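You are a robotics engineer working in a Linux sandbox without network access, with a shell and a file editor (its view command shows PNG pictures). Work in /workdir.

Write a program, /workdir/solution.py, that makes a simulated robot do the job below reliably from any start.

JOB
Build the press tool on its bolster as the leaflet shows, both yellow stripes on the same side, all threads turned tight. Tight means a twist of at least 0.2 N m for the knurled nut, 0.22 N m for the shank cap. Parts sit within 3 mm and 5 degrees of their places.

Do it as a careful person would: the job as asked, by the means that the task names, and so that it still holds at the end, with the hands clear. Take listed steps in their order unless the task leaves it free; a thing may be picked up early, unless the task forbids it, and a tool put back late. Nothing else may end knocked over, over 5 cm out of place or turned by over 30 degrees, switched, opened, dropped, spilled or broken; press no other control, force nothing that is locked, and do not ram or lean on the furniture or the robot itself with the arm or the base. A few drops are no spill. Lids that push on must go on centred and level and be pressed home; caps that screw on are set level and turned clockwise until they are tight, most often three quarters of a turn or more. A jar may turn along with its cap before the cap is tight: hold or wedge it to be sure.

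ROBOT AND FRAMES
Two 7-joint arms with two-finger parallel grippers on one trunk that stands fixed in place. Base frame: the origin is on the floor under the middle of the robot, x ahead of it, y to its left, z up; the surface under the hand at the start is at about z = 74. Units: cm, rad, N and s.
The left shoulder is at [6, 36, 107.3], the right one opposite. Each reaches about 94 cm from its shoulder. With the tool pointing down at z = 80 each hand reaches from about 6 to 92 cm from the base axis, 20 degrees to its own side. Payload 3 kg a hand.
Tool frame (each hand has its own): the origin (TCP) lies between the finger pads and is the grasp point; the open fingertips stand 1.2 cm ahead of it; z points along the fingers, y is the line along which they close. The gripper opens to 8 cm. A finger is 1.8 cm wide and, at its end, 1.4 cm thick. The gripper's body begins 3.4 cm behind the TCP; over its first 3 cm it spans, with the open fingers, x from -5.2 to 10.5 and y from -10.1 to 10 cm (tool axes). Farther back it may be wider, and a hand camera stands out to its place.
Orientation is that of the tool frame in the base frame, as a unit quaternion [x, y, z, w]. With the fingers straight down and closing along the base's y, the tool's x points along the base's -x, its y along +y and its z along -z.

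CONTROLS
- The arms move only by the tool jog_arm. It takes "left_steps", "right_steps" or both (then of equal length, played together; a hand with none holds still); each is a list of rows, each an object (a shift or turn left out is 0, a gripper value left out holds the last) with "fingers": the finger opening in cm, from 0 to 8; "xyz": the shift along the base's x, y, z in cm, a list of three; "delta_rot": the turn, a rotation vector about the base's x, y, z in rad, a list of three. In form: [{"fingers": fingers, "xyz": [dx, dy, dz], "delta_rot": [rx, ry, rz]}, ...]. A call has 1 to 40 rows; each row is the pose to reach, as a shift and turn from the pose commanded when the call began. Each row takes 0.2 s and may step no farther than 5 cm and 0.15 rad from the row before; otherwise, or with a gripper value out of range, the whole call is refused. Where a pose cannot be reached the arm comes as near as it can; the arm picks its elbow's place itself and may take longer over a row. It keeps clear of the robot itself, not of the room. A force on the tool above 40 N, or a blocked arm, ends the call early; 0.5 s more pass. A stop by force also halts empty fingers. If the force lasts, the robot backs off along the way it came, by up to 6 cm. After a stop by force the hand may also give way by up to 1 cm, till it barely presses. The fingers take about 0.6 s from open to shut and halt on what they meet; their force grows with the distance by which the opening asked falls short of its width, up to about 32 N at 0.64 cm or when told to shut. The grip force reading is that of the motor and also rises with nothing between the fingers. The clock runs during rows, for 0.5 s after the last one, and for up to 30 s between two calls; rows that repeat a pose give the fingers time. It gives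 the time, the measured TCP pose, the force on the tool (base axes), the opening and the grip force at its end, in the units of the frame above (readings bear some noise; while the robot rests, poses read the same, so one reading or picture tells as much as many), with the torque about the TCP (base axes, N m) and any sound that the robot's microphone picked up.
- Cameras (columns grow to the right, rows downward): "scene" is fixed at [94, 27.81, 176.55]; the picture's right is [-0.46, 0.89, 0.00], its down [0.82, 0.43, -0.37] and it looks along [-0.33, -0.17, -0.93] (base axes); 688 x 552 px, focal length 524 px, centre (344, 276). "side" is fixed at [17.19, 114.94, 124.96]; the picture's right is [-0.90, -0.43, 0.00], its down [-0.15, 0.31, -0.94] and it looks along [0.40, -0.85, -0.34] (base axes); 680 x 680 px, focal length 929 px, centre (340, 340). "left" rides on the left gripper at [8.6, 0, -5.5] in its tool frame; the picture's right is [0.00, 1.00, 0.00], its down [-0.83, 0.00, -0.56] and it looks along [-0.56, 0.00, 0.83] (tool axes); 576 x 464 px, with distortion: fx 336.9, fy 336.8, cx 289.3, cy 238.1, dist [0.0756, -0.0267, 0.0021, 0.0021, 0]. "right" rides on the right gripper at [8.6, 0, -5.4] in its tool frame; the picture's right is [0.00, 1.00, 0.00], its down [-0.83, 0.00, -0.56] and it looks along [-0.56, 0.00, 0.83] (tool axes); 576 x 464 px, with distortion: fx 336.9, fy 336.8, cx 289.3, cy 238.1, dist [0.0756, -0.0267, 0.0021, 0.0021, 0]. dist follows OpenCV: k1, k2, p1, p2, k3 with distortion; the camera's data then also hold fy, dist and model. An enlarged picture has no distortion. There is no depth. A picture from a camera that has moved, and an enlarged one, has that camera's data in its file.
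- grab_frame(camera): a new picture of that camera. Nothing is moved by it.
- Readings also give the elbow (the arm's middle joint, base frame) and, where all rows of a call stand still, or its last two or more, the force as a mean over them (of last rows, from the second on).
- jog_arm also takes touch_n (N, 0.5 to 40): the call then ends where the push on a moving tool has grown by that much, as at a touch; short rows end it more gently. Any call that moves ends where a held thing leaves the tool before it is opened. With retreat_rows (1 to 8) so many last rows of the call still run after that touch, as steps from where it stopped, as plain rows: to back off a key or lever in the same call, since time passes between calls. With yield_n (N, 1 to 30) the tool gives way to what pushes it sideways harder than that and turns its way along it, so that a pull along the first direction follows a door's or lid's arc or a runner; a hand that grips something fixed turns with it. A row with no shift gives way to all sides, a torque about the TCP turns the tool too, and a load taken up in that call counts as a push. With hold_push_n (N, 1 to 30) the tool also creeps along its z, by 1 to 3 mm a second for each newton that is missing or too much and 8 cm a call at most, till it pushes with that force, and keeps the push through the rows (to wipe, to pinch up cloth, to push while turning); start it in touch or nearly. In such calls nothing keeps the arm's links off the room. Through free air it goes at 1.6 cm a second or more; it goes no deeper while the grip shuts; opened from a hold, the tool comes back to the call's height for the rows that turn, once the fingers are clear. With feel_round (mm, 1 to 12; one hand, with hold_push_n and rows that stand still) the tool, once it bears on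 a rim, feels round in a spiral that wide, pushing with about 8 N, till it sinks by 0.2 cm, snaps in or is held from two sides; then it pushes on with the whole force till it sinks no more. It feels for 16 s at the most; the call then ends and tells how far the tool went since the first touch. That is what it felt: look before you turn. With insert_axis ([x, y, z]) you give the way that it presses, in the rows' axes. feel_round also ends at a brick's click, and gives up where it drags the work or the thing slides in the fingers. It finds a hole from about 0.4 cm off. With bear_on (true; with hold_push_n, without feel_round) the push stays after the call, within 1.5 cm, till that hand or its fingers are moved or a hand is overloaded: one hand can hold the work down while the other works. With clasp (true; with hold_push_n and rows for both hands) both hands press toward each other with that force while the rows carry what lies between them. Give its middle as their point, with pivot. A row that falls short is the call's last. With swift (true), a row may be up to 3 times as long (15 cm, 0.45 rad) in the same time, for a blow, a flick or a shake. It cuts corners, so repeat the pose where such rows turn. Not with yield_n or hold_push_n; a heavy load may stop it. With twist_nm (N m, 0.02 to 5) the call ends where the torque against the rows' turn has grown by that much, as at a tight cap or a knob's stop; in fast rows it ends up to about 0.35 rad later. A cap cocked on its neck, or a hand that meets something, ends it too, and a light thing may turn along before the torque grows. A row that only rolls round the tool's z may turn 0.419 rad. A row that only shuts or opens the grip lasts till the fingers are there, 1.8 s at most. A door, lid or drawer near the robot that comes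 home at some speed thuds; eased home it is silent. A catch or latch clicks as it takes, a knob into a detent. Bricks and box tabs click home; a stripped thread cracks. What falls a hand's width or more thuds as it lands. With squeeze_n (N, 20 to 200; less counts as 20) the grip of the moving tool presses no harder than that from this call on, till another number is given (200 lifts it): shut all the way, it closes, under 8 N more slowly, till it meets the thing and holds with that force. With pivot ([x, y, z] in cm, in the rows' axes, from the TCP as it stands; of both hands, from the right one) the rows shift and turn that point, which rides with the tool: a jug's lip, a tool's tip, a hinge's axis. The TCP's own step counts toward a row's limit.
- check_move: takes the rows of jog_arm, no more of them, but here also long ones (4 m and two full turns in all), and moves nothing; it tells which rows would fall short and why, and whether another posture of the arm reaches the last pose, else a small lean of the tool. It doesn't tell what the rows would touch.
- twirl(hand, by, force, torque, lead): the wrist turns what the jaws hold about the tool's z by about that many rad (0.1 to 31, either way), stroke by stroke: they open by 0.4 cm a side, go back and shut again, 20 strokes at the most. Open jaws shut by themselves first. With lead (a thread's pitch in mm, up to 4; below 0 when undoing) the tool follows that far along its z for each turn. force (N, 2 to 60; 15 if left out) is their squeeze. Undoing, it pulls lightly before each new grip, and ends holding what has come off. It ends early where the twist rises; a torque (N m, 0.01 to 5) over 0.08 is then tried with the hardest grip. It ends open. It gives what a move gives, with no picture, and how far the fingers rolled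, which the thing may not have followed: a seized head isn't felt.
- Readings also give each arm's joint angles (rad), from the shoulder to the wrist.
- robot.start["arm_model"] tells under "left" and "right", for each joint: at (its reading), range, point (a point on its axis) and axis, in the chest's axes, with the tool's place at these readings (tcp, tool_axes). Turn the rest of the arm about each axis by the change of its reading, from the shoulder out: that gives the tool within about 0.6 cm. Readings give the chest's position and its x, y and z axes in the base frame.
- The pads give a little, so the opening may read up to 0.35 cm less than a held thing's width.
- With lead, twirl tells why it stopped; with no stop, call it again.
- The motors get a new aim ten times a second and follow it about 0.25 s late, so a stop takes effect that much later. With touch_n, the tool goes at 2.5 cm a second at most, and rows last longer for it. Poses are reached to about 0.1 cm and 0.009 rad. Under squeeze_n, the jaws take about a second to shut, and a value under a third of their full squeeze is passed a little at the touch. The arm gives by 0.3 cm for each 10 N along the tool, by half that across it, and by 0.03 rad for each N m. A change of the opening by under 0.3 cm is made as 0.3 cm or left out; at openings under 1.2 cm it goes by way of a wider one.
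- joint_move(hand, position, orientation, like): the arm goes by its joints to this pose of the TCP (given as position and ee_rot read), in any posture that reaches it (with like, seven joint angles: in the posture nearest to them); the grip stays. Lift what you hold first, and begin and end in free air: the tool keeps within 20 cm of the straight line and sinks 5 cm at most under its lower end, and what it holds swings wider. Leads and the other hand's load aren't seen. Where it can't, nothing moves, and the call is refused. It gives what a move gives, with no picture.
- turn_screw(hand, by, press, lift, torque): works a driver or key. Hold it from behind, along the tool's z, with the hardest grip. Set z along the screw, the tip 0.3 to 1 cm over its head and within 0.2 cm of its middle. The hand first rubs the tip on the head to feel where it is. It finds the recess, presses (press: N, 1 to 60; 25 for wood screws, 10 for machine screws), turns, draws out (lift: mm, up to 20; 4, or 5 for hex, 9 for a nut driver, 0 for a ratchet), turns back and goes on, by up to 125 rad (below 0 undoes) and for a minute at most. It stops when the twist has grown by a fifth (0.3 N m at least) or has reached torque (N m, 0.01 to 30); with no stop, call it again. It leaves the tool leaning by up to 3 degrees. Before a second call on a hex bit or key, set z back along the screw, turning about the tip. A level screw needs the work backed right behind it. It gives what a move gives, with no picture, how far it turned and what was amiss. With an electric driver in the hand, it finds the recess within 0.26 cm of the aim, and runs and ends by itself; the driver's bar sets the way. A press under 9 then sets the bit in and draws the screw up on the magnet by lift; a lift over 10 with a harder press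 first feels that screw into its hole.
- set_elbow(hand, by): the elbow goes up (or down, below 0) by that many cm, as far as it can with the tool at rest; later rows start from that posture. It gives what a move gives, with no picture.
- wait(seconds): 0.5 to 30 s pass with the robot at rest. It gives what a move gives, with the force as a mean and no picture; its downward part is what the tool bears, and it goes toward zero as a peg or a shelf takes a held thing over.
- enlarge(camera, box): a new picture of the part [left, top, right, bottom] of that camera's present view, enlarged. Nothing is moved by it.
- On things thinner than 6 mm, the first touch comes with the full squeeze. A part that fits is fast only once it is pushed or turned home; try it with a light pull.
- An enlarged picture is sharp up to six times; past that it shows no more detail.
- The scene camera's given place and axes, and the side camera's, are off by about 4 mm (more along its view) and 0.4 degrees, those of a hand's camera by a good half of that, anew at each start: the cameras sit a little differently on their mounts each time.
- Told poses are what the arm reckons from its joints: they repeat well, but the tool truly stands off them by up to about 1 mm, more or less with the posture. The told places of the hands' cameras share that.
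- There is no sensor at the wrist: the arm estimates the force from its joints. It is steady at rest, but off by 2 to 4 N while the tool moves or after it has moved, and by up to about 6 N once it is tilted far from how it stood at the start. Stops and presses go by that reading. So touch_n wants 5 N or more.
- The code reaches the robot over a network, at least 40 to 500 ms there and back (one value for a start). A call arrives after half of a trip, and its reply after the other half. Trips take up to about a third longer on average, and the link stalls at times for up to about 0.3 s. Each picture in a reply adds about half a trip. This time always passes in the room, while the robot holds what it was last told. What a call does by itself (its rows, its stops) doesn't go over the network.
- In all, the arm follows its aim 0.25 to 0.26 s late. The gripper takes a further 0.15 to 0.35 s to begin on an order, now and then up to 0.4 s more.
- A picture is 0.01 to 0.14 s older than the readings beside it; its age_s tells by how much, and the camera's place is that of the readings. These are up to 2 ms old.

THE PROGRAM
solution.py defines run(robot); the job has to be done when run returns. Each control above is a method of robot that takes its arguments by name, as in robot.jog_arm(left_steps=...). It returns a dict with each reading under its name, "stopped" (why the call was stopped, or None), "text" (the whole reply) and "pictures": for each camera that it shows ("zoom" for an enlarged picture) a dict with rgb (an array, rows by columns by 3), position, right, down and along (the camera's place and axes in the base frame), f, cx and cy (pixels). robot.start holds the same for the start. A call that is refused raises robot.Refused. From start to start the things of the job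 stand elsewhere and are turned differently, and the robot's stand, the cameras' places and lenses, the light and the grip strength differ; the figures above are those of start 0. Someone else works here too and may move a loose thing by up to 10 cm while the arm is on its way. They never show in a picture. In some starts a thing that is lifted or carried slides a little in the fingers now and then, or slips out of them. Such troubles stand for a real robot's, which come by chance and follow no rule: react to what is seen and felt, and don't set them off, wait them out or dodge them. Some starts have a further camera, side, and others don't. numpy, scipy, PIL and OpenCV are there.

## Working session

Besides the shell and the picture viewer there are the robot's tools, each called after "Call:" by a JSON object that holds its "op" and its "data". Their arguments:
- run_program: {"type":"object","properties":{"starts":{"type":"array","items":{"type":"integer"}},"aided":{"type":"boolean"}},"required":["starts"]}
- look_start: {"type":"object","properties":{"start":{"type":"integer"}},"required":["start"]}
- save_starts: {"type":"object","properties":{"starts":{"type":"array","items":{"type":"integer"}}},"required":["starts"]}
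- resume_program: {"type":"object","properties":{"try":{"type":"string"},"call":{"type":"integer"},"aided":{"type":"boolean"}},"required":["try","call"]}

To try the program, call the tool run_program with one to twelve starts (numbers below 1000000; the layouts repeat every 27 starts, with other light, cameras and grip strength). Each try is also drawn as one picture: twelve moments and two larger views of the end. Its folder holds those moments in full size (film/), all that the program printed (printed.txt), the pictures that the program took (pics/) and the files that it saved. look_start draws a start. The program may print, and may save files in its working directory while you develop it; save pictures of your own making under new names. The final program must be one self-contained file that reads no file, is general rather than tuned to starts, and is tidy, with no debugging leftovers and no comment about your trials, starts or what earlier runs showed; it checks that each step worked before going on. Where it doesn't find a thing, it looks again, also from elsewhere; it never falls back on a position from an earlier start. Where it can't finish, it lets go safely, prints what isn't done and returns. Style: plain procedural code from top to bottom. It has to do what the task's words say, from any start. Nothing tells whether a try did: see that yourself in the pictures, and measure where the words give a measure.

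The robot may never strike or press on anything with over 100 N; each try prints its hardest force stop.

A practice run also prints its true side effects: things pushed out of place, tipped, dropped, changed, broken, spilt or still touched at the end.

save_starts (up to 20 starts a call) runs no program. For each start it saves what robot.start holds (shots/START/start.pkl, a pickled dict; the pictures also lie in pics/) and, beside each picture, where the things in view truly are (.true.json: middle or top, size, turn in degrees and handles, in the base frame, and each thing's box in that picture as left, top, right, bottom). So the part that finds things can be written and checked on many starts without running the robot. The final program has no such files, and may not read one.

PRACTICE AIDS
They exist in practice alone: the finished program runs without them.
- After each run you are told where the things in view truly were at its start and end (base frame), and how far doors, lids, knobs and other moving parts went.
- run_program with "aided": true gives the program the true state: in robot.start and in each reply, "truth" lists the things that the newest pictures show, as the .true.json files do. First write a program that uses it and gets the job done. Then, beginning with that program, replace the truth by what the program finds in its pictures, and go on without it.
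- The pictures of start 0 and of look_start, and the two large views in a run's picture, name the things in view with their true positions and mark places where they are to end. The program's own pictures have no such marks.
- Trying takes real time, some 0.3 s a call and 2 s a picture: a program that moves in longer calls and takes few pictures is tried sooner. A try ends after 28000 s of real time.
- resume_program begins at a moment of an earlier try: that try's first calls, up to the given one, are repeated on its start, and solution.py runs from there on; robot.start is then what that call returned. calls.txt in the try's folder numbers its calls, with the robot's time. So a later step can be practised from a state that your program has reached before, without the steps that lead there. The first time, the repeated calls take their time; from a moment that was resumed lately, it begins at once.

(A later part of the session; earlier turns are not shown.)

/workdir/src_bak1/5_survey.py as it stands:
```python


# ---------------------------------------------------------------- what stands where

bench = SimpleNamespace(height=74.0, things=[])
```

```bash
cd /workdir && cat src/1_shapes.py src/2_fit.py
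```

```text
"""Builds the press tool on its bolster, step by step as the leaflet shows.

Lengths are in cm and angles in rad. A pose is a 4 x 4 matrix in the robot's base frame; the
frame of a part has its origin in the middle of the part's underside.
"""
from contextlib import suppress
from itertools import combinations
from types import SimpleNamespace

import cv2
import numpy as np
from numpy.linalg import inv, norm
from scipy.spatial.transform import Rotation


# ---------------------------------------------------------------- poses

def turn(vector):
    return Rotation.from_rotvec(vector).as_matrix()


def frame(position=(0, 0, 0), rotation=None):
    pose = np.eye(4)
    pose[:3, 3] = position
    if rotation is not None:
        pose[:3, :3] = rotation
    return pose


def level(x, y, z, yaw=0.0):
    return frame((x, y, z), turn((0, 0, yaw)))


def nudge(change):
    return frame(change[:3], turn(change[3:]))


def shifted(pose, shift):
    return frame(shift) @ pose


def raised(pose, height):
    return shifted(pose, (0, 0, height))


def carry(pose, points):
    return np.asarray(points, float) @ pose[:3, :3].T + pose[:3, 3]


def turn_between(a, b):
    """The rotation vector, in base axes, that takes pose a to pose b."""
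    return Rotation.from_matrix(b[:3, :3] @ a[:3, :3].T).as_rotvec()


def yaw_of(pose):
    return np.arctan2(pose[1, 0], pose[0, 0])


def wrap(angle):
    return (angle + np.pi) % (2 * np.pi) - np.pi


def grid(*axes):
    return np.stack(np.meshgrid(*axes, indexing="ij"), -1).reshape(-1, len(axes))


def span(half, step):
    count = int(round(half / step))
    return np.arange(-count, count + 1) * step


# ---------------------------------------------------------------- the parts

def rod(radius, foot, top, chamfer, x=0.0, y=0.0):
    return "rod", x, y, radius, radius, radius, foot, top, chamfer


def bore(radius, foot, top, chamfer, x=0.0, y=0.0):
    return "bore", x, y, radius, radius, radius, foot, top, chamfer


def slab(length, width, corner, foot, top, chamfer, x=0.0, y=0.0):
    return "slab", x, y, length / 2, width / 2, corner, foot, top, chamfer


SIDES = (-1, 1)
PILLAR_X, PIN_X, STUD_Y, DOWEL_Y, THICK_Y, THIN_Y = 6.8, 2.7, 0.6, -1.6, 0.9, -1.2


def pin_bores(top, chamfer, xs=(-PIN_X, PIN_X)):
    return [bore(radius, 0, top, chamfer, x, y) for x in xs for radius, y in ((0.435, STUD_Y), (0.515, DOWEL_Y))]


def punch_bores(thick, thin, top, chamfer):
    return [bore(thick, 0, top, chamfer, 0, THICK_Y), bore(thin, 0, top, chamfer, 0, THIN_Y)]


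SHAPES = {
    "bolster": [slab(18, 9, 0.8, 0, 2.4, 0.08)] + punch_bores(0.78, 0.38, 2.4, 0.1) + [
        piece for s in SIDES for piece in (
            rod(1.5, 2.3, 3.8, 0.1, s * PILLAR_X), bore(0.795, 0.8, 3.8, 0.155, s * PILLAR_X),
            rod(0.4, 2.275, 7.0, 0.125, s * PIN_X, STUD_Y), bore(0.5, 0.8, 2.4, 0.1, s * PIN_X, DOWEL_Y))],
    "rack": [slab(24, 5.5, 0.3, 0, 2.8, 0.08)],
    "leaflet": [slab(29.7, 42, 0.01, -0.3, 0, 0)],
    "dowel": [rod(0.5, 0, 4.6, 0.15)],
    "die plate": [slab(7.6, 5.6, 0.3, 0, 1.4, 0.06)] + pin_bores(1.4, 0.09) + punch_bores(1.12, 0.72, 1.4, 0.06),
    "large button": [rod(1.1, 0, 1.4, 0.1), bore(0.71, 0, 1.4, 0.03)],
    "small button": [rod(0.7, 0, 1.4, 0.1), bore(0.31, 0, 1.4, 0.03)],
    "guide": [slab(2.2, 5.6, 0.3, 0, 0.8, 0.06)] + pin_bores(0.8, 0.11, xs=(0,)),
    "stripper": [slab(7.6, 5.6, 0.3, 0, 1.0, 0.06)] + pin_bores(1.0, 0.13) + punch_bores(0.74, 0.34, 1.0, 0.13),
    "nut": [rod(0.95, 0, 0.5, 0.02), rod(1.235, 0.32, 1.6, 0.09), bore(0.43, 0, 1.6, 0.065)],
    "pillar": [rod(0.8, 0, 11.4, 0.25)],
    "spring": [rod(1.4, 0, 5.0, 0.12), bore(0.845, 0, 5.0, 0.12)],
    "punch plate": [slab(17.2, 5.2, 1.0, 0, 1.6, 0.1), rod(2.2, 1.44, 2.8, 0.16)] + punch_bores(0.71, 0.31, 2.8, 0.13)
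    + [bore(0.82, 0, 1.6, 0.0, s * PILLAR_X) for s in SIDES],
    "thick punch": [rod(0.7, 0, 6.9, 0.08), rod(0.95, 6.76, 7.8, 0.05)],
    "thin punch": [rod(0.3, 0, 6.9, 0.08), rod(0.6, 6.76, 7.8, 0.05)],
    "cap": [rod(2.7, 0, 2.6, 0.12), rod(1.25, 2.45, 5.4, 0.15)],
}
ROUND = {kind for kind, shape in SHAPES.items() if shape[0][0] == "rod"}
HEIGHT = {kind: max(piece[7] for piece in shape) for kind, shape in SHAPES.items()}
RADIUS = {kind: max(piece[3] if kind in ROUND else np.hypot(piece[3], piece[4]) for piece in shape)
          for kind, shape in SHAPES.items()}


def shape_at(kind, at):
    return [(form, x + at[0], y + at[1], half_x, half_y, corner, foot + at[2], top + at[2], chamfer)
            for form, x, y, half_x, half_y, corner, foot, top, chamfer in SHAPES[kind]]


def build_on(kind, at):
    """Makes a part that sits at this place on the bolster a piece of the bolster's shape."""
    SHAPES["bolster"] += shape_at(kind, at)
    HEIGHT["bolster"] = max(HEIGHT["bolster"], at[2] + HEIGHT[kind])


def outside_outline(piece, points):
    """How far the points lie outside the piece's outline as seen from above (below 0: inside)."""
    _, x, y, half_x, half_y, corner = piece[:6]
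    dx = np.abs(points[..., 0] - x) - half_x + corner
    dy = np.abs(points[..., 1] - y) - half_y + corner
    return np.hypot(np.maximum(dx, 0), np.maximum(dy, 0)) + np.minimum(np.maximum(dx, dy), 0) - corner


def depth_inside(shape, points):
    """How far the points lie inside the shape (below 0: outside)."""
    solid = np.full(points.shape[:-1], np.inf)
    hollow = solid.copy()
    for piece in shape:
        foot, top, chamfer = piece[6:]
        side = outside_outline(piece, points)
        end = np.maximum(foot - points[..., 2], points[..., 2] - top)
        if piece[0] == "bore":
            hollow = np.minimum(hollow, np.maximum(side - np.clip(end + chamfer, 0, chamfer), end - 0.1))
        else:
            solid = np.minimum(solid, np.maximum(np.maximum(side, end), (side + end + chamfer) * 0.707))
    return -np.maximum(solid, -hollow)


def lines(segments, spacing):
    """Points along straight segments, and the segments' directions there."""
    points, directions = [], []
    for a, b in np.asarray(segments, float):
        count = max(3, int(norm(b - a) / spacing))
        points.append(np.linspace(a, b, count))
        directions.append(np.tile((b - a) / norm(b - a), (count, 1)))
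    return np.vstack(points), np.vstack(directions)


def rim(piece, grow, z):
    """Points and directions of the edge that runs round a piece at the height z."""
    kind, x, y, half_x, half_y, corner = piece[:6]
    if kind == "slab":
        a, b = half_x - corner, half_y - corner
        segments = [[(x - a, y + s * (half_y + grow), z), (x + a, y + s * (half_y + grow), z)] for s in SIDES]
        segments += [[(x + s * (half_x + grow), y - b, z), (x + s * (half_x + grow), y + b, z)] for s in SIDES]
        return lines(segments, 0.25 + half_x / 40)
    angle = np.linspace(0, 2 * np.pi, int(20 + 14 * half_x), endpoint=False)
    cos, sin, zero = np.cos(angle), np.sin(angle), np.zeros(len(angle))
    return np.c_[x + (half_x + grow) * cos, y + (half_x + grow) * sin, zero + z], np.c_[-sin, cos, zero]


def edges_of(shape, eye):
    """All edges of a shape, with the outlines that its rods show toward the eye."""
    found = []
    for piece in shape:
        kind, x, y, radius, _, _, foot, top, chamfer = piece
        if kind == "bore":
            levels = {(chamfer, top), (0, top - chamfer)}
        else:
            levels = {(-chamfer, top), (0, top - chamfer), (0, foot + chamfer)}
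        found += [rim(piece, grow, z) for grow, z in sorted(levels)]
        if kind == "rod":
            facing = np.arctan2(eye[1] - y, eye[0] - x)
            spread = np.arccos(min(1.0, radius / (np.hypot(eye[0] - x, eye[1] - y) + 1e-9)))
            flanks = [(x + radius * np.cos(facing + s * spread), y + radius * np.sin(facing + s * spread))
                      for s in SIDES]
            found.append(lines([[(*at, foot + chamfer + 0.1), (*at, top - chamfer - 0.1)] for at in flanks], 0.2))
    return np.vstack([part[0] for part in found]), np.vstack([part[1] for part in found])


# The leaflet's steps: each part, and its place in the bolster's frame.
STEPS = (
    [("dowel", (s * PIN_X, DOWEL_Y, 0.8)) for s in SIDES]
    + [("die plate", (0, 0, 2.4)), ("large button", (0, THICK_Y, 2.4)), ("small button", (0, THIN_Y, 2.4))]
    + [("guide", (s * PIN_X, 0, 3.8)) for s in SIDES] + [("stripper", (0, 0, 4.6))]
    + [("nut", (s * PIN_X, STUD_Y, 5.6)) for s in SIDES]
    + [("pillar", (s * PILLAR_X, 0, 0.8)) for s in SIDES] + [("spring", (s * PILLAR_X, 0, 3.8)) for s in SIDES]
    + [("punch plate", (0, 0, 8.8)), ("thick punch", (0, THICK_Y, 4.8)), ("thin punch", (0, THIN_Y, 4.8))]
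    + [("cap", (0, 0, 10.5))])


# ---------------------------------------------------------------- fitting shapes to pictures

RAY_STEPS = np.r_[0.04, 0.08, 0.14, 0.22, np.arange(0.35, 4, 0.2), np.arange(4, 14, 0.35)]


def as_view(picture, correction=np.eye(4)):
    """An enlarged picture with its camera's corrected pose."""
    axes = Rotation.from_matrix(np.c_[picture["right"], picture["down"], picture["along"]]).as_matrix()
    rgb = np.asarray(picture["rgb"])
    return SimpleNamespace(
        rgb=rgb, camera=frame(picture["position"], axes) @ correction, f=picture["f"],
        centre=np.array([picture["cx"] - 0.5, picture["cy"] - 0.5]), size=np.array(rgb.shape[1::-1]),
        tones=cv2.GaussianBlur(20 * np.sqrt(rgb.astype(np.float32) + 8), (0, 0), 0.8))


def project(view, points):
    local = (points - view.camera[:3, 3]) @ view.camera[:3, :3]
    return local[..., :2] / np.maximum(local[..., 2:], 0.1) * view.f + view.centre


def in_picture(view, pixels, border=4):
    return ((pixels > border) & (pixels < view.size - 1 - border)).all(-1)


def pixels_per_cm(view, point):
    return view.f / norm(point - view.camera[:3, 3])


def sample(image, pixels):
    pixels = pixels.astype(np.float32)
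    return cv2.remap(image, pixels[..., 0], pixels[..., 1], cv2.INTER_LINEAR, borderMode=cv2.BORDER_REPLICATE)


def hidden(shape, points, eye):
    """Which points the shape hides from the eye, all given in the shape's frame."""
    rays = (eye - points) / norm(eye - points, axis=1, keepdims=True)
    marched = points[:, None] + rays[:, None] * RAY_STEPS[:, None]
    low = np.min([(p[1] - p[3], p[2] - p[4], p[6]) for p in shape], 0)
    high = np.max([(p[1] + p[3], p[2] + p[4], p[7]) for p in shape], 0)
    near = ((marched > low) & (marched < high)).all(-1)
    blocked = np.zeros(near.shape, bool)
    blocked[near] = depth_inside(shape, marched[near]) > 0.008
    return blocked.any(1)


def visible_edges(shape, pose, view, others=()):
    """The shape's edges (in its own frame) that nothing hides. others holds (shape, pose) pairs."""
    points, directions = edges_of(shape, carry(inv(pose), view.camera[:3, 3]))
    for other, other_pose in [(shape, pose), *others]:
        into = inv(other_pose)
        seen = ~hidden(other, carry(into @ pose, points), carry(into, view.camera[:3, 3]))
        points, directions = points[seen], directions[seen]
    return points, directions


def project_edges(view, pose, edges):
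    """The pixels of edge points, and the edges' normals in the picture."""
    pixels = project(view, carry(pose, edges[0]))
    along = project(view, carry(pose, edges[0] + 0.01 * edges[1])) - pixels
    along /= norm(along, axis=1, keepdims=True) + 1e-12
    return pixels, along[:, ::-1] * (1, -1)


def strength_of(gradient):
    return np.clip((gradient - 1.5) / (gradient + 3), 0, 1)


def snap(view, pixels, normals, reach):
    """For each point, the offset along its normal to a clear edge nearby, and that edge's strength."""
    steps = np.arange(-int(reach) - 3, int(reach) + 4)
    across = pixels[:, None] + normals[:, None] * steps[:, None]
    along = normals[:, None, ::-1] * (1, -1)
    profile = sum(sample(view.tones, across + along * t) for t in range(-2, 3)) / 5
    gradient = norm(profile[:, 2:] - profile[:, :-2], axis=2) / 2
    before, here, after = gradient[:, :-2], gradient[:, 1:-1], gradient[:, 2:]
    peak = (here >= before) & (here > after)
    offset = steps[2:-2] + peak * 0.5 * (before - after) / np.minimum(before - 2 * here + after, -1e-6)
    strength = peak * strength_of(here) * in_picture(view, pixels)[:, None]
    best = np.arange(len(pixels)), (strength * np.exp(-0.5 * (offset / (0.6 * reach)) ** 2)).argmax(1)
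    return offset[best], strength[best]


def settle(sights, pose, axes, slack, first_reach=0.15):
    """Draws a pose onto the pictures' edges. sights holds (view, edges) pairs; slack tells how far
    the pose may be off along and about the given axes. Gives the pose and how well the edges bear it out."""
    sights = [(view, edges) for view, edges in sights if len(edges[0])]
    change, seen, borne = np.zeros(6), 0, 0.0
    local, stiffness = inv(axes) @ pose, np.diag(1 / np.square(slack))
    for reach in first_reach * np.array([1, 1, 0.6, 0.6, 0.35, 0.35, 0.2, 0.2, 0.2]):
        pose = axes @ nudge(change) @ local
        hessian, pull, seen, borne = stiffness.copy(), -stiffness @ change, 0, 0.0
        probes = [axes @ nudge(change + 1e-5 * unit) @ local for unit in np.eye(6)]
        for view, edges in sights:
            pixels, normals = project_edges(view, pose, edges)
            reach_px = max(2.0, reach * pixels_per_cm(view, pose[:3, 3]))
            offset, strength = snap(view, pixels, normals, reach_px)
            weight = 0.4 * strength / (1 + (offset / (0.5 * reach_px)) ** 2) / (1 + (reach_px / 6) ** 2)
            slope = np.stack([((project(view, carry(probe, edges[0])) - pixels) * normals).sum(1) / 1e-5
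                              for probe in probes], 1)
            hessian += slope.T @ (slope * weight[:, None])
            pull += slope.T @ (weight * offset)
            seen += in_picture(view, pixels).sum()
            borne += (np.minimum(2 * strength, 1) * np.exp(-0.5 * (offset / max(1.2, 0.5 * reach_px)) ** 2)).sum()
        change = change + np.linalg.solve(hessian, pull)
    return axes @ nudge(change) @ local, borne / max(seen, 25)


def edge_maps(view, blur):
    """For each of eight directions, how clearly the picture shows an edge across it within blur pixels."""
    dx, dy = cv2.Sobel(view.tones, cv2.CV_32F, 1, 0) / 8, cv2.Sobel(view.tones, cv2.CV_32F, 0, 1) / 8
    a = cv2.blur((dx * dx - dy * dy).sum(2), (3, 3))
    b = cv2.blur((2 * dx * dy).sum(2), (3, 3))
    size = 2 * int(np.ceil(blur)) + 1
    disc = cv2.getStructuringElement(cv2.MORPH_ELLIPSE, (size, size))
    maps = []
    for angle in np.arange(8) * np.pi / 4:
        aligned = np.float32(np.cos(angle)) * a + np.float32(np.sin(angle)) * b
        across = np.maximum(aligned - 0.6 * np.hypot(a, b), 0) / 0.4
        maps.append(cv2.blur(cv2.dilate(strength_of(np.sqrt(across)), disc), (size, size)))
    return np.pad(np.array(maps), ((0, 0), (1, 1), (1, 1)), constant_values=0.1)


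def score_shifts(view, maps, pose, edges, shifts):
    """How well the picture's edge maps bear out the edges, for each shift of the pose."""
    if len(edges[0]) == 0:
        return np.zeros(len(shifts))
    keep = np.linspace(0, len(edges[0]) - 1, min(len(edges[0]), 240)).astype(int)
    _, normals = project_edges(view, pose, (edges[0][keep], edges[1][keep]))
    sector = np.rint(np.arctan2(normals[:, 1], normals[:, 0]) / np.pi * 8).astype(int) % 8
    pixels = project(view, carry(pose, edges[0][keep]) + shifts[:, None])
    pixels = np.clip(np.rint(pixels).astype(int) + 1, 0, view.size + 1)
    return maps[sector, pixels[..., 1], pixels[..., 0]].mean(1)


def search(view, tries, shifts, step):
    """Tries each (pose, edges) pair at each shift, and gives the poses with their scores, best first."""
    maps = edge_maps(view, 0.5 * step * pixels_per_cm(view, tries[0][0][:3, 3]))
    results = []
    for pose, edges in tries:
        scores = score_shifts(view, maps, pose, edges, shifts)
        results.append((scores.max(), shifted(pose, shifts[scores.argmax()])))
    return sorted(results, key=lambda result: -result[0])


def fit_standing(kind, pose, views, doubt, yaw_doubt, others=(), z_slack=0.1):
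    """Finds an upright part within doubt of the pose and within yaw_doubt of its yaw."""
    shape = SHAPES[kind]
    yaw_doubt = 0 if kind in ROUND else yaw_doubt
    step = max(0.06, doubt / 16, yaw_doubt * RADIUS[kind] / 30)
    tries = [pose @ level(0, 0, 0, yaw) for yaw in span(yaw_doubt, 1.5 * step / RADIUS[kind])]
    if yaw_doubt < 0.3:
        edges = visible_edges(shape, pose, views[0], others)
        tries = [(turned, edges) for turned in tries]
    else:
        tries = [(turned, visible_edges(shape, turned, views[0], others)) for turned in tries]
    results = search(views[0], tries, grid(span(doubt, step), span(doubt, step), [0]), step)
    seeds = [results[0][1]] + [found for _, found in results if abs(wrap(yaw_of(found) - yaw_of(results[0][1]))) > 1][:1]
    slack = np.array([1, 1, z_slack, 0.003, 0.003, 1e-5 if kind in ROUND else 0.1])
    fits = []
    for found in seeds:
        for reach in (2 * step, 0.1):
            sights = [(view, visible_edges(shape, found, view, others)) for view in views]
            found, support = settle(sights, found, frame(found[:3, 3]), slack, reach)
        fits.append((found, support))
    return max(fits, key=lambda fit: fit[1])
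```

```bash
cd /workdir && cat src/3_arm.py src/4_look.py src/5_survey.py
```

```text
# ---------------------------------------------------------------- the arms

HANDS = ("left", "right")
SIDE_OF = {"left": 1, "right": -1}
POINT_DOWN = np.diag([-1.0, 1.0, -1.0])
ROLL_MIDDLE = 0.785

rig = SimpleNamespace(robot=None, readings=None, shoulder={}, mount={}, correction={}, lens={}, load=None)


class Trouble(Exception):
    """A step did not work."""


def check(condition, trouble):
    if not condition:
        raise Trouble(trouble)


def order(control, **arguments):
    reply = getattr(rig.robot, control)(**arguments)
    _CALLS[0] += 1  #D
    if "left_position" in reply:
        rig.readings = reply
    return reply


def reading(hand, name):
    return np.array(rig.readings[f"{hand}_{name}"])


def tool_pose(hand):
    return frame(reading(hand, "position"), Rotation.from_quat(reading(hand, "ee_rot")).as_matrix())


def camera_pose(picture):
    axes = np.c_[picture["right"], picture["down"], picture["along"]]
    return frame(picture["position"], Rotation.from_matrix(axes).as_matrix())


def set_up(robot):
    rig.robot, rig.readings = robot, robot.start
    for hand in HANDS:
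        rig.shoulder[hand] = np.add(robot.start["chest position"], robot.start["arm_model"][hand]["point"][0])
        rig.lens[hand] = robot.start["pictures"][hand]
        rig.mount[hand] = inv(tool_pose(hand)) @ camera_pose(rig.lens[hand])
        rig.correction[hand] = np.eye(4)
    rig.lens["scene"] = robot.start["pictures"]["scene"]
    rig.correction["scene"] = np.eye(4)


def hand_pose(position, yaw, tilt=0.0):
    """A tool pose. The camera is on the side opposite to the yaw; tilt swings the fingers away from it."""
    return frame(position, turn((0, 0, yaw)) @ turn((0, -tilt, 0)) @ POINT_DOWN)


def bearing(hand, position):
    """The direction in which a place lies from the hand's shoulder."""
    return np.arctan2(position[1] - rig.shoulder[hand][1], position[0] - rig.shoulder[hand][0])


def lean_and_yaw(hand, pose):
    """Splits the tool's orientation into a lean and a yaw, counted the way the wrist can roll."""
    axis = np.cross((0, 0, -1), pose[:3, 2])
    lean = axis / (norm(axis) + 1e-12) * np.arctan2(norm(axis), -pose[2, 2])
    middle = bearing(hand, pose[:3, 3]) - SIDE_OF[hand] * ROLL_MIDDLE
    return lean, middle + wrap(yaw_of(turn(-lean) @ pose[:3, :3] @ POINT_DOWN) - middle)


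def path_between(hand, start, goal, stride):
    (lean_a, yaw_a), (lean_b, yaw_b) = lean_and_yaw(hand, start), lean_and_yaw(hand, goal)
    swing = np.hypot(norm(lean_b - lean_a), yaw_b - yaw_a)
    count = int(max(1, np.ceil(norm(goal[:3, 3] - start[:3, 3]) / stride), np.ceil(swing / 0.13)))
    return [frame(start[:3, 3] + share * (goal[:3, 3] - start[:3, 3]),
                  turn(lean_a + share * (lean_b - lean_a)) @ turn((0, 0, yaw_a + share * (yaw_b - yaw_a))) @ POINT_DOWN)
            for share in np.arange(1, count + 1) / count]


def move(hand, *goals, stride=4.0, fingers=None, **options):
    """Takes the tool through the goals in straight lines. Gives why it was stopped, or None."""
    path = [tool_pose(hand)]
    for goal in goals:
        path += path_between(hand, path[-1], goal, stride)
    start = path.pop(0)
    while path:
        rows = []
        while path and len(rows) < 40 and norm(turn_between(start, path[0])) < 2.9:
            pose = path.pop(0)
            rows.append({"xyz": (pose[:3, 3] - start[:3, 3]).tolist(), "delta_rot": turn_between(start, pose).tolist()})
        if fingers is not None:
            rows[0]["fingers"] = float(fingers)
        stopped = jog(hand, rows, **options)
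        if stopped or miss(hand, pose) > 1.5:
            return stopped or "the arm fell short"
        start = tool_pose(hand)
    return None


def go(hand, *goals, **options):
    """A move that must not be stopped."""
    stopped = move(hand, *goals, **options)
    check(not stopped, stopped)


def miss(hand, goal):
    """How far the tool is from the goal; a rad counts as 10 cm."""
    pose = tool_pose(hand)
    return max(norm(goal[:3, 3] - pose[:3, 3]), 10 * norm(turn_between(pose, goal)))


def jog(hand, rows, **options):
    return order("jog_arm", **{f"{hand}_steps": rows}, **options)["stopped"]


def set_fingers(hand, opening):
    jog(hand, [{"fingers": float(opening)}])


# ---------------------------------------------------------------- looking

FINGER_EDGES = np.array([
    [[0.889, 0.940, -0.500], [0.882, 0.943, 0.850]], [[0.887, 1.435, -0.499], [0.886, 1.422, 0.851]],
    [[0.758, 0.101, 1.054], [0.773, 1.251, 1.068]], [[-0.866, 0.080, -0.544], [-0.873, 0.680, -0.557]],
    [[0.750, 0.800, -0.594], [-0.750, 0.798, -0.597]], [[-0.895, 0.849, -0.692], [-0.990, 1.388, -1.606]],
    [[0.920, 1.606, -0.691], [0.985, 2.282, -1.810]]])


def look(camera, point, radius):
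    """An enlarged view of what lies within the radius of the point."""
    lens = rig.lens[camera]
    pose = camera_pose(lens) if camera == "scene" else tool_pose(camera) @ rig.mount[camera]
    local = carry(inv(pose @ rig.correction[camera]), point)
    size = np.array(lens["rgb"].shape[1::-1])
    matrix = np.array([[lens["f"], 0, lens["cx"]], [0, lens.get("fy", lens["f"]), lens["cy"]], [0, 0, 1]])
    middle = cv2.projectPoints(local[None], np.zeros(3), np.zeros(3), matrix, lens.get("dist", np.zeros(5)))[0].ravel()
    half = size * np.clip(lens["f"] * radius / max(local[2], 1) / size[1], 1 / 12, 1 / 2)
    middle = np.clip(middle, half, size - half)
    picture = order("enlarge", camera=camera, box=np.rint(np.r_[middle - half, middle + half]).astype(int).tolist())
    view = as_view(picture["pictures"]["zoom"], rig.correction[camera])
    if camera != "scene":
        view.tool = view.camera @ inv(rig.mount[camera] @ rig.correction[camera])
    return view


def calibrate(hand):
    """Finds how the hand's camera truly sits, from where it sees the fingers."""
    sights = []
    for opening in (2.5, 8.0):
        set_fingers(hand, opening)
        order("wait", seconds=0.5)
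        half = reading(hand, "gripper_width") / 2
        for side in SIDES:
            view = look(hand, carry(tool_pose(hand), (0.3, side * (half + 1), 0)), 2.2)
            sights.append((view, lines((FINGER_EDGES + (0, half, 0)) * (1, side, 1), 0.08)))
    tool = view.tool
    shifts = grid(span(0.96, 0.08), span(0.8, 0.08), span(0.96, 0.08)) @ tool[:3, :3].T
    scores = sum(score_shifts(view, edge_maps(view, 6), tool, edges, shifts) for view, edges in sights)
    fingers = shifted(tool, shifts[scores.argmax()])
    for reach in (0.08, 0.04):
        fingers, support = settle(sights, fingers, fingers @ inv(tool) @ view.camera, [1, 1, 1, 0.004, 0.004, 0.004], reach)
    rig.correction[hand] = inv(rig.mount[hand]) @ inv(fingers) @ view.camera
    return support


# ---------------------------------------------------------------- finding the things on the bench

BENCH_FROM, BENCH_TO = np.array([38.0, -78.0]), np.array([110.0, 78.0])
LEAFLET_LEAN = frame(rotation=turn((0, -np.pi / 3, 0))) @ frame((29.7 / 2, 0, 0))
RACK_SLOTS = {"pillar": (-10, -5.5), "dowel": (-1.2, 2.4), "thin punch": (6,), "thick punch": (10,)}
RACK_FLOOR = 0.8
LARGEST_FIRST = ("bolster", "punch plate", "rack", "stripper", "die plate", "cap", "spring", "pillar", "thick punch",
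                 "guide", "nut", "large button", "dowel", "thin punch", "small button")

bench = SimpleNamespace(height=74.0, things=[], bolster=None, hand=None)


def flat_edges(view, z, cell):
    """The view's edges laid onto the level plane at the height z, as the cosine and sine of twice their direction."""
    lens = np.array([[view.f, 0, view.centre[0]], [0, view.f, view.centre[1]], [0, 0, 1]])
    plane = lens @ view.camera[:3, :3].T @ np.c_[(0.1, 0, 0), (0, 0.1, 0), np.r_[BENCH_FROM, z] - view.camera[:3, 3]]
    size = np.rint((BENCH_TO - BENCH_FROM) / 0.1).astype(int)
    tones, free = (cv2.warpPerspective(image, plane, size, flags=cv2.INTER_LINEAR | cv2.WARP_INVERSE_MAP)
                   for image in (view.tones, view.free))
    dx, dy = cv2.Sobel(tones, cv2.CV_32F, 1, 0) / 8, cv2.Sobel(tones, cv2.CV_32F, 0, 1) / 8
    field = np.dstack([(dx * dx - dy * dy).sum(2), (2 * dx * dy).sum(2)])
    power = norm(field, axis=2) + 1e-6
    field *= (strength_of(np.sqrt(power)) / power * cv2.erode(free, np.ones((5, 5))))[..., None]
    return cv2.resize(field, None, fx=0.1 / cell, fy=0.1 / cell, interpolation=cv2.INTER_AREA)


def rims_from_above(shape):
    """The points and directions of the shape's upper rims, by their height."""
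    rims = {}
    for piece in shape:
        points, directions = rim(piece, 0, piece[7])
        open_above = depth_inside(shape, points + (0, 0, 0.15)) < -0.05
        if open_above.any():
            rims.setdefault(piece[7], []).append(np.c_[points, directions][open_above])
    return {z: np.vstack(found) for z, found in rims.items()}


def likely_poses(view, kind, shape, count):
    """The poses on the table at which the shape's upper rims best match the view's edges."""
    cell, rims = max(0.1, RADIUS[kind] / 45), rims_from_above(shape)
    half = int(RADIUS[kind] / cell) + 3
    fields = {z: flat_edges(view, bench.height + z, cell) for z in rims}
    best, best_yaw = -np.inf, 0.0
    for yaw in [0.0] if kind in ROUND else span(np.pi, 2.5 * cell / RADIUS[kind]):
        scores = 0
        for z, edges in rims.items():
            columns, rows = np.rint(carry(level(0, 0, 0, yaw), edges[:, :3])[:, :2] / cell).astype(int).T + half
            angle = 2 * (np.arctan2(edges[:, 4], edges[:, 3]) + yaw)
            template = np.zeros((2 * half + 1, 2 * half + 1, 2), np.float32)
            np.add.at(template, (rows, columns), -np.c_[np.cos(angle), np.sin(angle)])
            scores = scores + cv2.matchTemplate(fields[z], cv2.GaussianBlur(template, (0, 0), 0.7), cv2.TM_CCORR)
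        best, best_yaw = np.maximum(best, scores), np.where(scores > best, yaw, best_yaw)
    poses = []
    for _ in range(count):
        row, column = np.unravel_index(best.argmax(), best.shape)
        x, y = BENCH_FROM + (np.array([column, row]) + half + 0.5) * cell - 0.05
        poses.append(level(x, y, bench.height, best_yaw[row, column]))
        cv2.circle(best, (int(column), int(row)), half, -1e9, -1)
    return poses


def cover(view, thing):
    """Leaves a known thing out of further searches in the view."""
    for piece in SHAPES[thing.kind]:
        outline = np.vstack([rim(piece, 0.25, z)[0] for z in piece[6:8]])
        cv2.fillConvexPoly(view.free, cv2.convexHull(project(view, carry(thing.pose, outline)).astype(np.int32)), 0)


def note_down(view, kind, pose):
    bench.things.append(SimpleNamespace(kind=kind, pose=pose))
    cover(view, bench.things[-1])


def things_of(kind):
    return [thing for thing in bench.things if thing.kind == kind]


def find_leaflet(view):
    edges = rim(SHAPES["leaflet"][0], 0, 0)
    tries = [(level(92, 0, bench.height, yaw) @ LEAFLET_LEAN, edges) for yaw in span(0.6, 0.03)]
    pose = search(view, tries, grid(span(16, 0.8), span(32, 0.8), [0]), 0.8)[0][1]
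    pose, support = settle([(view, edges)], pose, frame(pose[:3, 3]), [1, 1, 0.1, 0.003, 0.003, 0.1], 0.6)
    log("   leaflet", pose[:3, 3], "%.2f" % support)  #D
    if support > 0.35:
        note_down(view, "leaflet", pose)


def overview(camera):
    """All that the camera sees; the scene is put together from four enlarged pictures."""
    count = 2 if camera == "scene" else 1
    height, width = np.array(rig.lens[camera]["rgb"].shape[:2]) // count
    tiles = [[order("enlarge", camera=camera, box=[int(x), int(y), int(x + width), int(y + height)])["pictures"]["zoom"]
              for x in np.arange(count) * width] for y in np.arange(count) * height]
    rgb = np.vstack([np.hstack([tile["rgb"] for tile in row]) for row in tiles])
    view = as_view({**tiles[0][0], "rgb": rgb}, rig.correction[camera])
    view.free = np.pad(np.ones(view.size[::-1] - 6, np.uint8), 3)
    return view


def look_at(camera, kind, pose, margin):
    return look(camera, carry(pose, (0, 0, HEIGHT[kind] / 2)), min(12, max(RADIUS[kind], 0.4 * HEIGHT[kind])) + margin)


def confirm(camera, kind, pose):
    """Looks closely at a likely pose. Gives the true pose there, either way round, and its support."""
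    view = look_at(camera, kind, pose, 1.0)
    others = [(SHAPES[thing.kind], thing.pose) for thing in bench.things if norm(thing.pose[:2, 3] - pose[:2, 3]) < 18]
    turns = [0] if kind in ROUND or kind == "rack" else [0, np.pi]
    fits = [fit_standing(kind, pose @ level(0, 0, 0, yaw), [view], 0.8, 0.08, others, 1e-4) for yaw in turns]
    log("   confirm", kind, pose[:2, 3].round(1), ["%.2f" % fit[1] for fit in fits])  #D
    pose, support = max(fits, key=lambda fit: fit[1])
    return level(*pose[:3, 3], yaw_of(pose)), support


def find_things(camera, wanted, earlier=()):
    """Looks for the wanted kinds that aren't on the list of things yet: where the earlier things were,
    in the rack, and all over the table."""
    view = overview(camera)
    for thing in bench.things:
        cover(view, thing)
    if not things_of("leaflet"):
        find_leaflet(view)
    for source in ("earlier", "anywhere"):
        for kind in LARGEST_FIRST:
            slots = [rack.pose @ level(x, 0, RACK_FLOOR) for rack in things_of("rack") for x in RACK_SLOTS.get(kind, ())]
            pick_out(camera, view, kind, wanted, slots)
            lacking = wanted.count(kind) - len(things_of(kind))
            if source == "earlier":
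                pick_out(camera, view, kind, wanted, [thing.pose for thing in earlier if thing.kind == kind])
            elif lacking > 0:
                pins = [piece for pin in RACK_SLOTS if pin in wanted and kind == "rack"
                        for x in RACK_SLOTS[pin] for piece in shape_at(pin, (x, 0, RACK_FLOOR))]
                pick_out(camera, view, kind, wanted, likely_poses(view, kind, SHAPES[kind] + pins, lacking + 1))


def pick_out(camera, view, kind, wanted, poses):
    """Puts those of the poses on the list of things at which a wanted part truly stands."""
    if len(things_of(kind)) >= wanted.count(kind):
        return
    poses = [pose for pose in poses if in_picture(view, project(view, pose[:3, 3]))]
    for pose, support in sorted((confirm(camera, kind, pose) for pose in poses), key=lambda fit: -fit[1]):
        known = any(norm(thing.pose[:2, 3] - pose[:2, 3]) < RADIUS[kind] for thing in things_of(kind))
        if support > (0.42 if kind == "rack" else 0.55) and not known and len(things_of(kind)) < wanted.count(kind):
            note_down(view, kind, pose)
```

```bash
cd /workdir && cat src/6_plan.py src/8_job.py
```

```text
# ---------------------------------------------------------------- planning grips

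# For each kind: the TCP's height over the part's foot, and the widths at which the fingers can take it,
# by the turn of the tool against the part.
GRIPS = {
    "dowel": (4.0, {0: 1.0}), "die plate": (1.32, {0: 5.6, np.pi: 5.6}),
    "large button": (1.8, {0: 2.2}), "small button": (1.8, {0: 1.4}),
    "guide": (1.3, {0: 5.6, np.pi: 5.6, np.pi / 2: 2.2, -np.pi / 2: 2.2}),
    "stripper": (1.3, {0: 5.6, np.pi: 5.6}), "nut": (1.5, {0: 2.45}), "pillar": (10.3, {0: 1.6}),
    "spring": (5.3, {0: 2.8}), "punch plate": (1.35, {0: 5.2, np.pi: 5.2}),
    "thick punch": (7.8, {0: 1.9}), "thin punch": (7.8, {0: 1.2}), "cap": (4.6, {0: 2.5}),
}
TILTS = np.radians([0, 6, -6, 12, -12, 18, -18, 23, -23, -27, -31, -36])
YAWS = np.arange(36) * np.pi / 18
TIP, PAD_HALF = 1.2, 0.88
WRIST_BEHIND, WRIST_ASIDE, ARM_LENGTH = 20.7, 8.8, 71.94
PLAY = 0.6


def box_points(xs, ys, zs):
    """Points on the surface of a box."""
    points = grid(*[np.linspace(low, high, int(np.ceil((high - low) / step)) + 1)
                    for (low, high), step in ((xs, 0.6), (ys, 0.6), (zs, 1.5))])
    return points[((points == points.min(0)) | (points == points.max(0))).any(1)]


HAND_POINTS = np.vstack([
    box_points((-1.8, 1.8), (-10.1, 10.1), (-8.5, -3.4)), box_points((-2.9, 2.9), (-10.1, 10.1), (-10, -8.5)),
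    box_points((-5.2, -1.8), (-1.8, 1.8), (-9, -4.5)), box_points((4.5, 7.3), (-1.0, 1.0), (-8.5, -7.0)),
    box_points((7.3, 10.6), (-1.7, 1.7), (-7.7, -4.5))])
FINGER_POINTS = np.vstack([box_points((-0.9, 0.9), (0, 1.45), (-0.6, TIP)), box_points((-1.05, 1.05), (0.8, 2.7), (-3.4, -1.2))])


def wrist_of(hand, pose):
    """Where the middle of the wrist is when the tool has this pose."""
    hub = carry(pose, (0, 0, -WRIST_BEHIND))
    toward = rig.shoulder[hand] - hub
    toward -= pose[:3, 2] * (toward @ pose[:3, 2])
    return hub + WRIST_ASIDE * toward / norm(toward)


def strain(hand, pose):
    """How near the arm is to its limits in this pose; infinite if it is beyond them."""
    spare = ARM_LENGTH - norm(wrist_of(hand, pose) - rig.shoulder[hand])
    roll = abs(lean_and_yaw(hand, pose)[1] - bearing(hand, pose[:3, 3]) + SIDE_OF[hand] * ROLL_MIDDLE)
    if spare < 0.35 or roll > 2.7:
        return np.inf
    return 0.5 * max(0, 2.5 - spare) ** 2 + 4 * max(0, roll - 1.8) ** 2 + 0.03 * roll


def room_for(points, radii, things):
    """The least gap between spheres and the things, taken as solid down to the table."""
    gap = np.inf
    for thing in things:
        local = carry(inv(thing.pose), points)
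        near = (local[:, 2] - radii < HEIGHT[thing.kind] + 2) & (norm(local[:, :2], axis=1) - radii < RADIUS[thing.kind] + 2)
        for piece in SHAPES[thing.kind] if near.any() else ():
            if piece[0] != "bore":
                side, over = outside_outline(piece, local[near]), local[near, 2] - piece[7]
                distance = np.hypot(np.maximum(side, 0), np.maximum(over, 0)) + np.minimum(np.maximum(side, over), 0)
                gap = min(gap, (distance - radii[near]).min())
    return gap


def cost_of(hand, pose, opening, things):
    """How awkward and cramped the tool pose is; infinite if it is out of reach or meets something."""
    cost = strain(hand, pose) + strain(hand, raised(pose, 14)) / 4
    if cost == np.inf:
        return cost
    fingers = carry(pose, np.vstack([(FINGER_POINTS + (0, opening / 2, 0)) * (1, side, 1) for side in SIDES]))
    if room_for(fingers + (0, 0, 0.2), np.zeros(len(fingers)), things) < 0.2:
        return np.inf
    wrist = wrist_of(hand, pose)
    forearm = (rig.shoulder[hand] - wrist) / norm(rig.shoulder[hand] - wrist)
    links = np.vstack([carry(pose, [(0, 0, -z) for z in (14.5, 18, 22)]), wrist + np.outer([0, 5, 10], forearm)])
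    points = np.vstack([fingers + (0, 0, 1.2), carry(pose, HAND_POINTS), links])
    radii = np.r_[np.zeros(len(points) - 6), 5.0, 5.5, 5.5, 6.0, 6.0, 6.0]
    gap = min(room_for(points, radii, things), (points[:, 2] - radii).min() - bench.height)
    return cost + 3 * max(0, 1.2 - gap) ** 2 if gap > 0.2 else np.inf


def grips_of(kind, tilt, rough=False):
    """The ways to hold a part with that tilt: the tool's pose in the part's frame, the width and a cost.
    Rough grips, askew or with the fingers wide open, only do for setting it down elsewhere."""
    height, widths = GRIPS[kind]
    if height < 2:
        height += TIP * (np.cos(tilt) - 1) + PAD_HALF * abs(np.sin(tilt))
    ways = [(yaw, width, 0) for yaw, width in widths.items()]
    if rough and kind not in ROUND:
        ways += [(yaw + skew, width / np.cos(skew) + 2 * PAD_HALF * np.tan(abs(skew)), 18 * abs(skew))
                 for yaw, width in widths.items() for skew in (-0.44, -0.22, 0.22, 0.44)]
        ways += [(np.pi / 2 * side, 7.6, 3) for side in SIDES if kind in ("die plate", "stripper")]
    return [(hand_pose((0, 0, height), yaw, tilt), width, cost + 12 * abs(tilt)) for yaw, width, cost in ways]


def best_turn(hand, kind, pose, grip, width, things):
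    """The cheapest tool pose for a grip on a part, and its cost. A round part may be met from any side."""
    poses = [pose @ level(0, 0, 0, yaw) @ grip for yaw in (YAWS if kind in ROUND else [0])]
    costs = [cost_of(hand, tool, min(8, width + 2 * PLAY), things) for tool in poses]
    return min(costs), poses[int(np.argmin(costs))]


def plan_carry(kind, start, goal, things, hands=HANDS):
    """The best way for one hand to take a part from the start to the goal, or None."""
    best, rough = None, goal[2, 3] < bench.height + 0.4
    for grip, width, cost in sorted((way for tilt in TILTS for way in grips_of(kind, tilt, rough)), key=lambda way: way[2]):
        if best and cost >= best.cost:
            break
        for hand in hands:
            take_cost, take = best_turn(hand, kind, start, grip, width, things)
            if take_cost < np.inf:
                put_cost, put = best_turn(hand, kind, goal, grip, width, things)
                if cost + take_cost + put_cost < (best.cost if best else np.inf):
                    best = SimpleNamespace(hand=hand, width=width, take=take, put=put, goal=goal, cost=cost + take_cost + put_cost)
    return best


def free_spots(kind, things):
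    """A few places on the table, well apart, where a part can be set down; the roomiest first."""
    spots = grid(np.arange(54, 75, 2.0), np.arange(-40, 41, 2.0), [bench.height])
    gaps = np.min([outside_outline(piece, carry(inv(thing.pose), spots)) - 0.3 * piece[7]
                   for thing in things for piece in SHAPES[thing.kind]], 0) - RADIUS[kind]
    merit = np.where(gaps > 0.8, np.minimum(gaps, 7) - 0.04 * np.abs(spots[:, 1]), -np.inf)
    chosen = []
    while len(chosen) < 8 and merit.max() > -np.inf:
        chosen.append(spots[merit.argmax()])
        merit[norm(spots - chosen[-1], axis=1) < 7] = -np.inf
    return chosen


def plan_stopover(kind, start, goal, things):
    """A carry to a free place on the table from which the part can go on to the goal, or None."""
    if not plan_carry(kind, start, start, things):
        return None
    options = []
    for rank, spot in enumerate(free_spots(kind, bench.things)):
        for yaw in YAWS[:1] if kind in ROUND else YAWS[::4]:
            onward = plan_carry(kind, level(*spot, yaw), goal, things)
            there = onward and plan_carry(kind, start, level(*spot, yaw), things)
            if there:
                options.append((there.cost + 2 * onward.cost + 0.5 * rank, there))
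        if options and rank >= 2:
            break
    return min(options, key=lambda option: option[0])[1] if options else None


def plan_press(kind, pose, things):
    """The hand and the tool pose at which the shut fingertips bear on the middle of a part's top."""
    options = []
    for tilt in TILTS:
        touch = hand_pose((0, 0, HEIGHT[kind]), 0, tilt) @ frame((-PAD_HALF * np.sign(tilt), 0, -TIP))
        for hand in HANDS:
            for yaw in YAWS:
                tool = pose @ level(0, 0, 0, yaw) @ touch
                options.append((cost_of(hand, tool, 0, things) + 12 * abs(tilt) + (hand != bench.hand), hand, tool))
        cost, hand, tool = min(options, key=lambda option: option[0])
        if cost < 12 * abs(tilt) + 2:
            break
    check(cost < np.inf, f"no hand can press on the {kind}")
    return hand, tool


def plan_strokes(kind, pose, things):
    """The hand, its first pose and the clockwise stroke with which a threaded part is best turned."""
    options = []
    for tilt in TILTS:
        grip, width, _ = grips_of(kind, tilt)[0]
        for hand in HANDS:
            tools = [pose @ level(0, 0, 0, yaw) @ grip for yaw in YAWS]
            costs = np.array([cost_of(hand, tool, width + 2 * PLAY, things) for tool in tools])
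            for count in (17, 13, 10, 7, 5):
                worst = np.max([np.roll(costs, shift) for shift in range(count + 1)], 0)
                cost = worst.min() + 12 * abs(tilt) + 30 / count + (hand != bench.hand)
                options.append((cost, hand, tools[worst.argmin()], count * YAWS[1]))
        cost, hand, tool, stroke = min(options, key=lambda option: option[0])
        if cost < 12 * abs(tilt) + 4:
            break
    check(cost < np.inf, f"no hand can turn the {kind}")
    return hand, tool, stroke


# ---------------------------------------------------------------- the job

# How loath to stand a pin on the bare table.
WOBBLY = {"dowel": 0.2, "thick punch": 0.3, "pillar": 0.5, "thin punch": 4}


def fetch(kind, at):
    """Picks up a part for this place. One that can't go there in one carry is first set down elsewhere,
    and so is what stands in its way."""
    for _ in range(6):
        parts = things_of(kind)
        check(parts, f"no {kind} is to be seen")
        seat = bench.bolster.pose @ level(*at)
        goal = raised(seat, 0.8 * (kind in SUNK))
        plans = [(plan_carry(kind, part.pose, goal, others_than(part)), part) for part in parts]
        plan, part = min(plans, key=lambda pair: pair[0].cost if pair[0] else np.inf)
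        if plan:
            return take(part, plan)
        thing, plan = plan_detour(parts, goal)
        take(thing, plan)
        set_down(rig.load.goal, rig.load.put)
    raise Trouble(f"the {kind} can't be brought to its place")


def plan_detour(parts, goal):
    """A thing to set down elsewhere, with the plan for it: one of the parts, or what blocks it."""
    choices = []
    for part in parts:
        near = sorted((thing for thing in others_than(part) if thing.kind in GRIPS),
                      key=lambda thing: norm(thing.pose[:2, 3] - part.pose[:2, 3]) - HEIGHT[thing.kind])[:5]
        choices += [(part, blockers) for count in range(4) for blockers in combinations(near, count)]
    for part, blockers in sorted(choices, key=lambda choice: sum(1 + WOBBLY.get(thing.kind, 0) for thing in choice[1])):
        rest = [thing for thing in others_than(part) if not any(thing is blocker for blocker in blockers)]
        plan = plan_stopover(part.kind, part.pose, goal, rest)
        if plan and not blockers:
            return part, plan
        for blocker in blockers if plan else ():
            place = bench.bolster.pose @ level(*dict(STEPS)[blocker.kind])
            plan = plan_stopover(blocker.kind, blocker.pose, raised(place, 6), others_than(blocker))
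            if plan:
                return blocker, plan
    raise Trouble(f"no hand can get at the {parts[0].kind}")


def seat(kind, at, over):
    """Sees to it that a part that stands so far over its place sits home, and is tight if it has a thread."""
    for attempt in range(3):
        check(over < np.inf, f"the {kind} is not seen on the bolster")
        if over < SEATED and (attempt or kind not in PITCH):
            return
        hand = tighten(kind, at, over) if kind in PITCH else press_home(kind, at, over)
        over = height_over(hand, kind, at)
    check(over < SEATED, f"the {kind} stays {over:.1f} cm over its place")


def do_step(kind, at, still_needed):
    """Builds a part in. If too few of its kind lie on the bench, one may be on the bolster already."""
    over = np.inf
    if len(things_of(kind)) < still_needed:
        hand, tool = plan_press(kind, bench.bolster.pose @ level(*at), bench.things)
        use(hand)
        fly(hand, raised(tool, 7), fingers=8)
        over = height_over(hand, kind, at)
    if over == np.inf:
        fetch(kind, at)
        over = put_on(at)
        if kind not in PITCH:
            over = height_over(bench.hand, kind, at)
    seat(kind, at, over)
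    build_on(kind, at)


def get_clear():
    """Puts back what a hand still holds, and parks both hands."""
    if rig.load and reading(rig.load.hand, "gripper_width") > 0.3:
        set_down(rig.load.home, rig.load.take)
    rig.load = None
    for hand in HANDS:
        if reading(hand, "gripper_width") < 7.7:
            set_fingers(hand, open_for(reading(hand, "gripper_width")))
        park(hand)


def run(robot):
    set_up(robot)
    for hand in HANDS:
        support = calibrate(hand)
        log("calibrated", hand, p6(rig.correction[hand]), "%.2f" % support)  #D
    steps, troubles = list(STEPS), []
    while steps and len(troubles) < 16 and troubles.count(len(steps)) < 5:
        try:
            get_clear()
            survey(steps)
            while steps:
                kind, at = steps[0]
                log("==== step", len(STEPS) - len(steps), kind, "t", rig.readings["t"], "call", _CALLS[0])  #D
                save_step(len(STEPS) - len(steps))  #D
                do_step(kind, at, sum(step[0] == kind for step in steps))
                steps.pop(0)
        except (Trouble, robot.Refused) as trouble:
            print(f"Trouble at the {steps[0][0]}: {trouble}")
            log("!!!! TROUBLE", steps[0][0], trouble, "t", rig.readings["t"], "call", _CALLS[0])  #D
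            troubles.append(len(steps))
    with suppress(Trouble, robot.Refused):
        get_clear()
    print("Not built in: " + ", ".join(kind for kind, _ in steps) if steps else "The press tool is built.")
```

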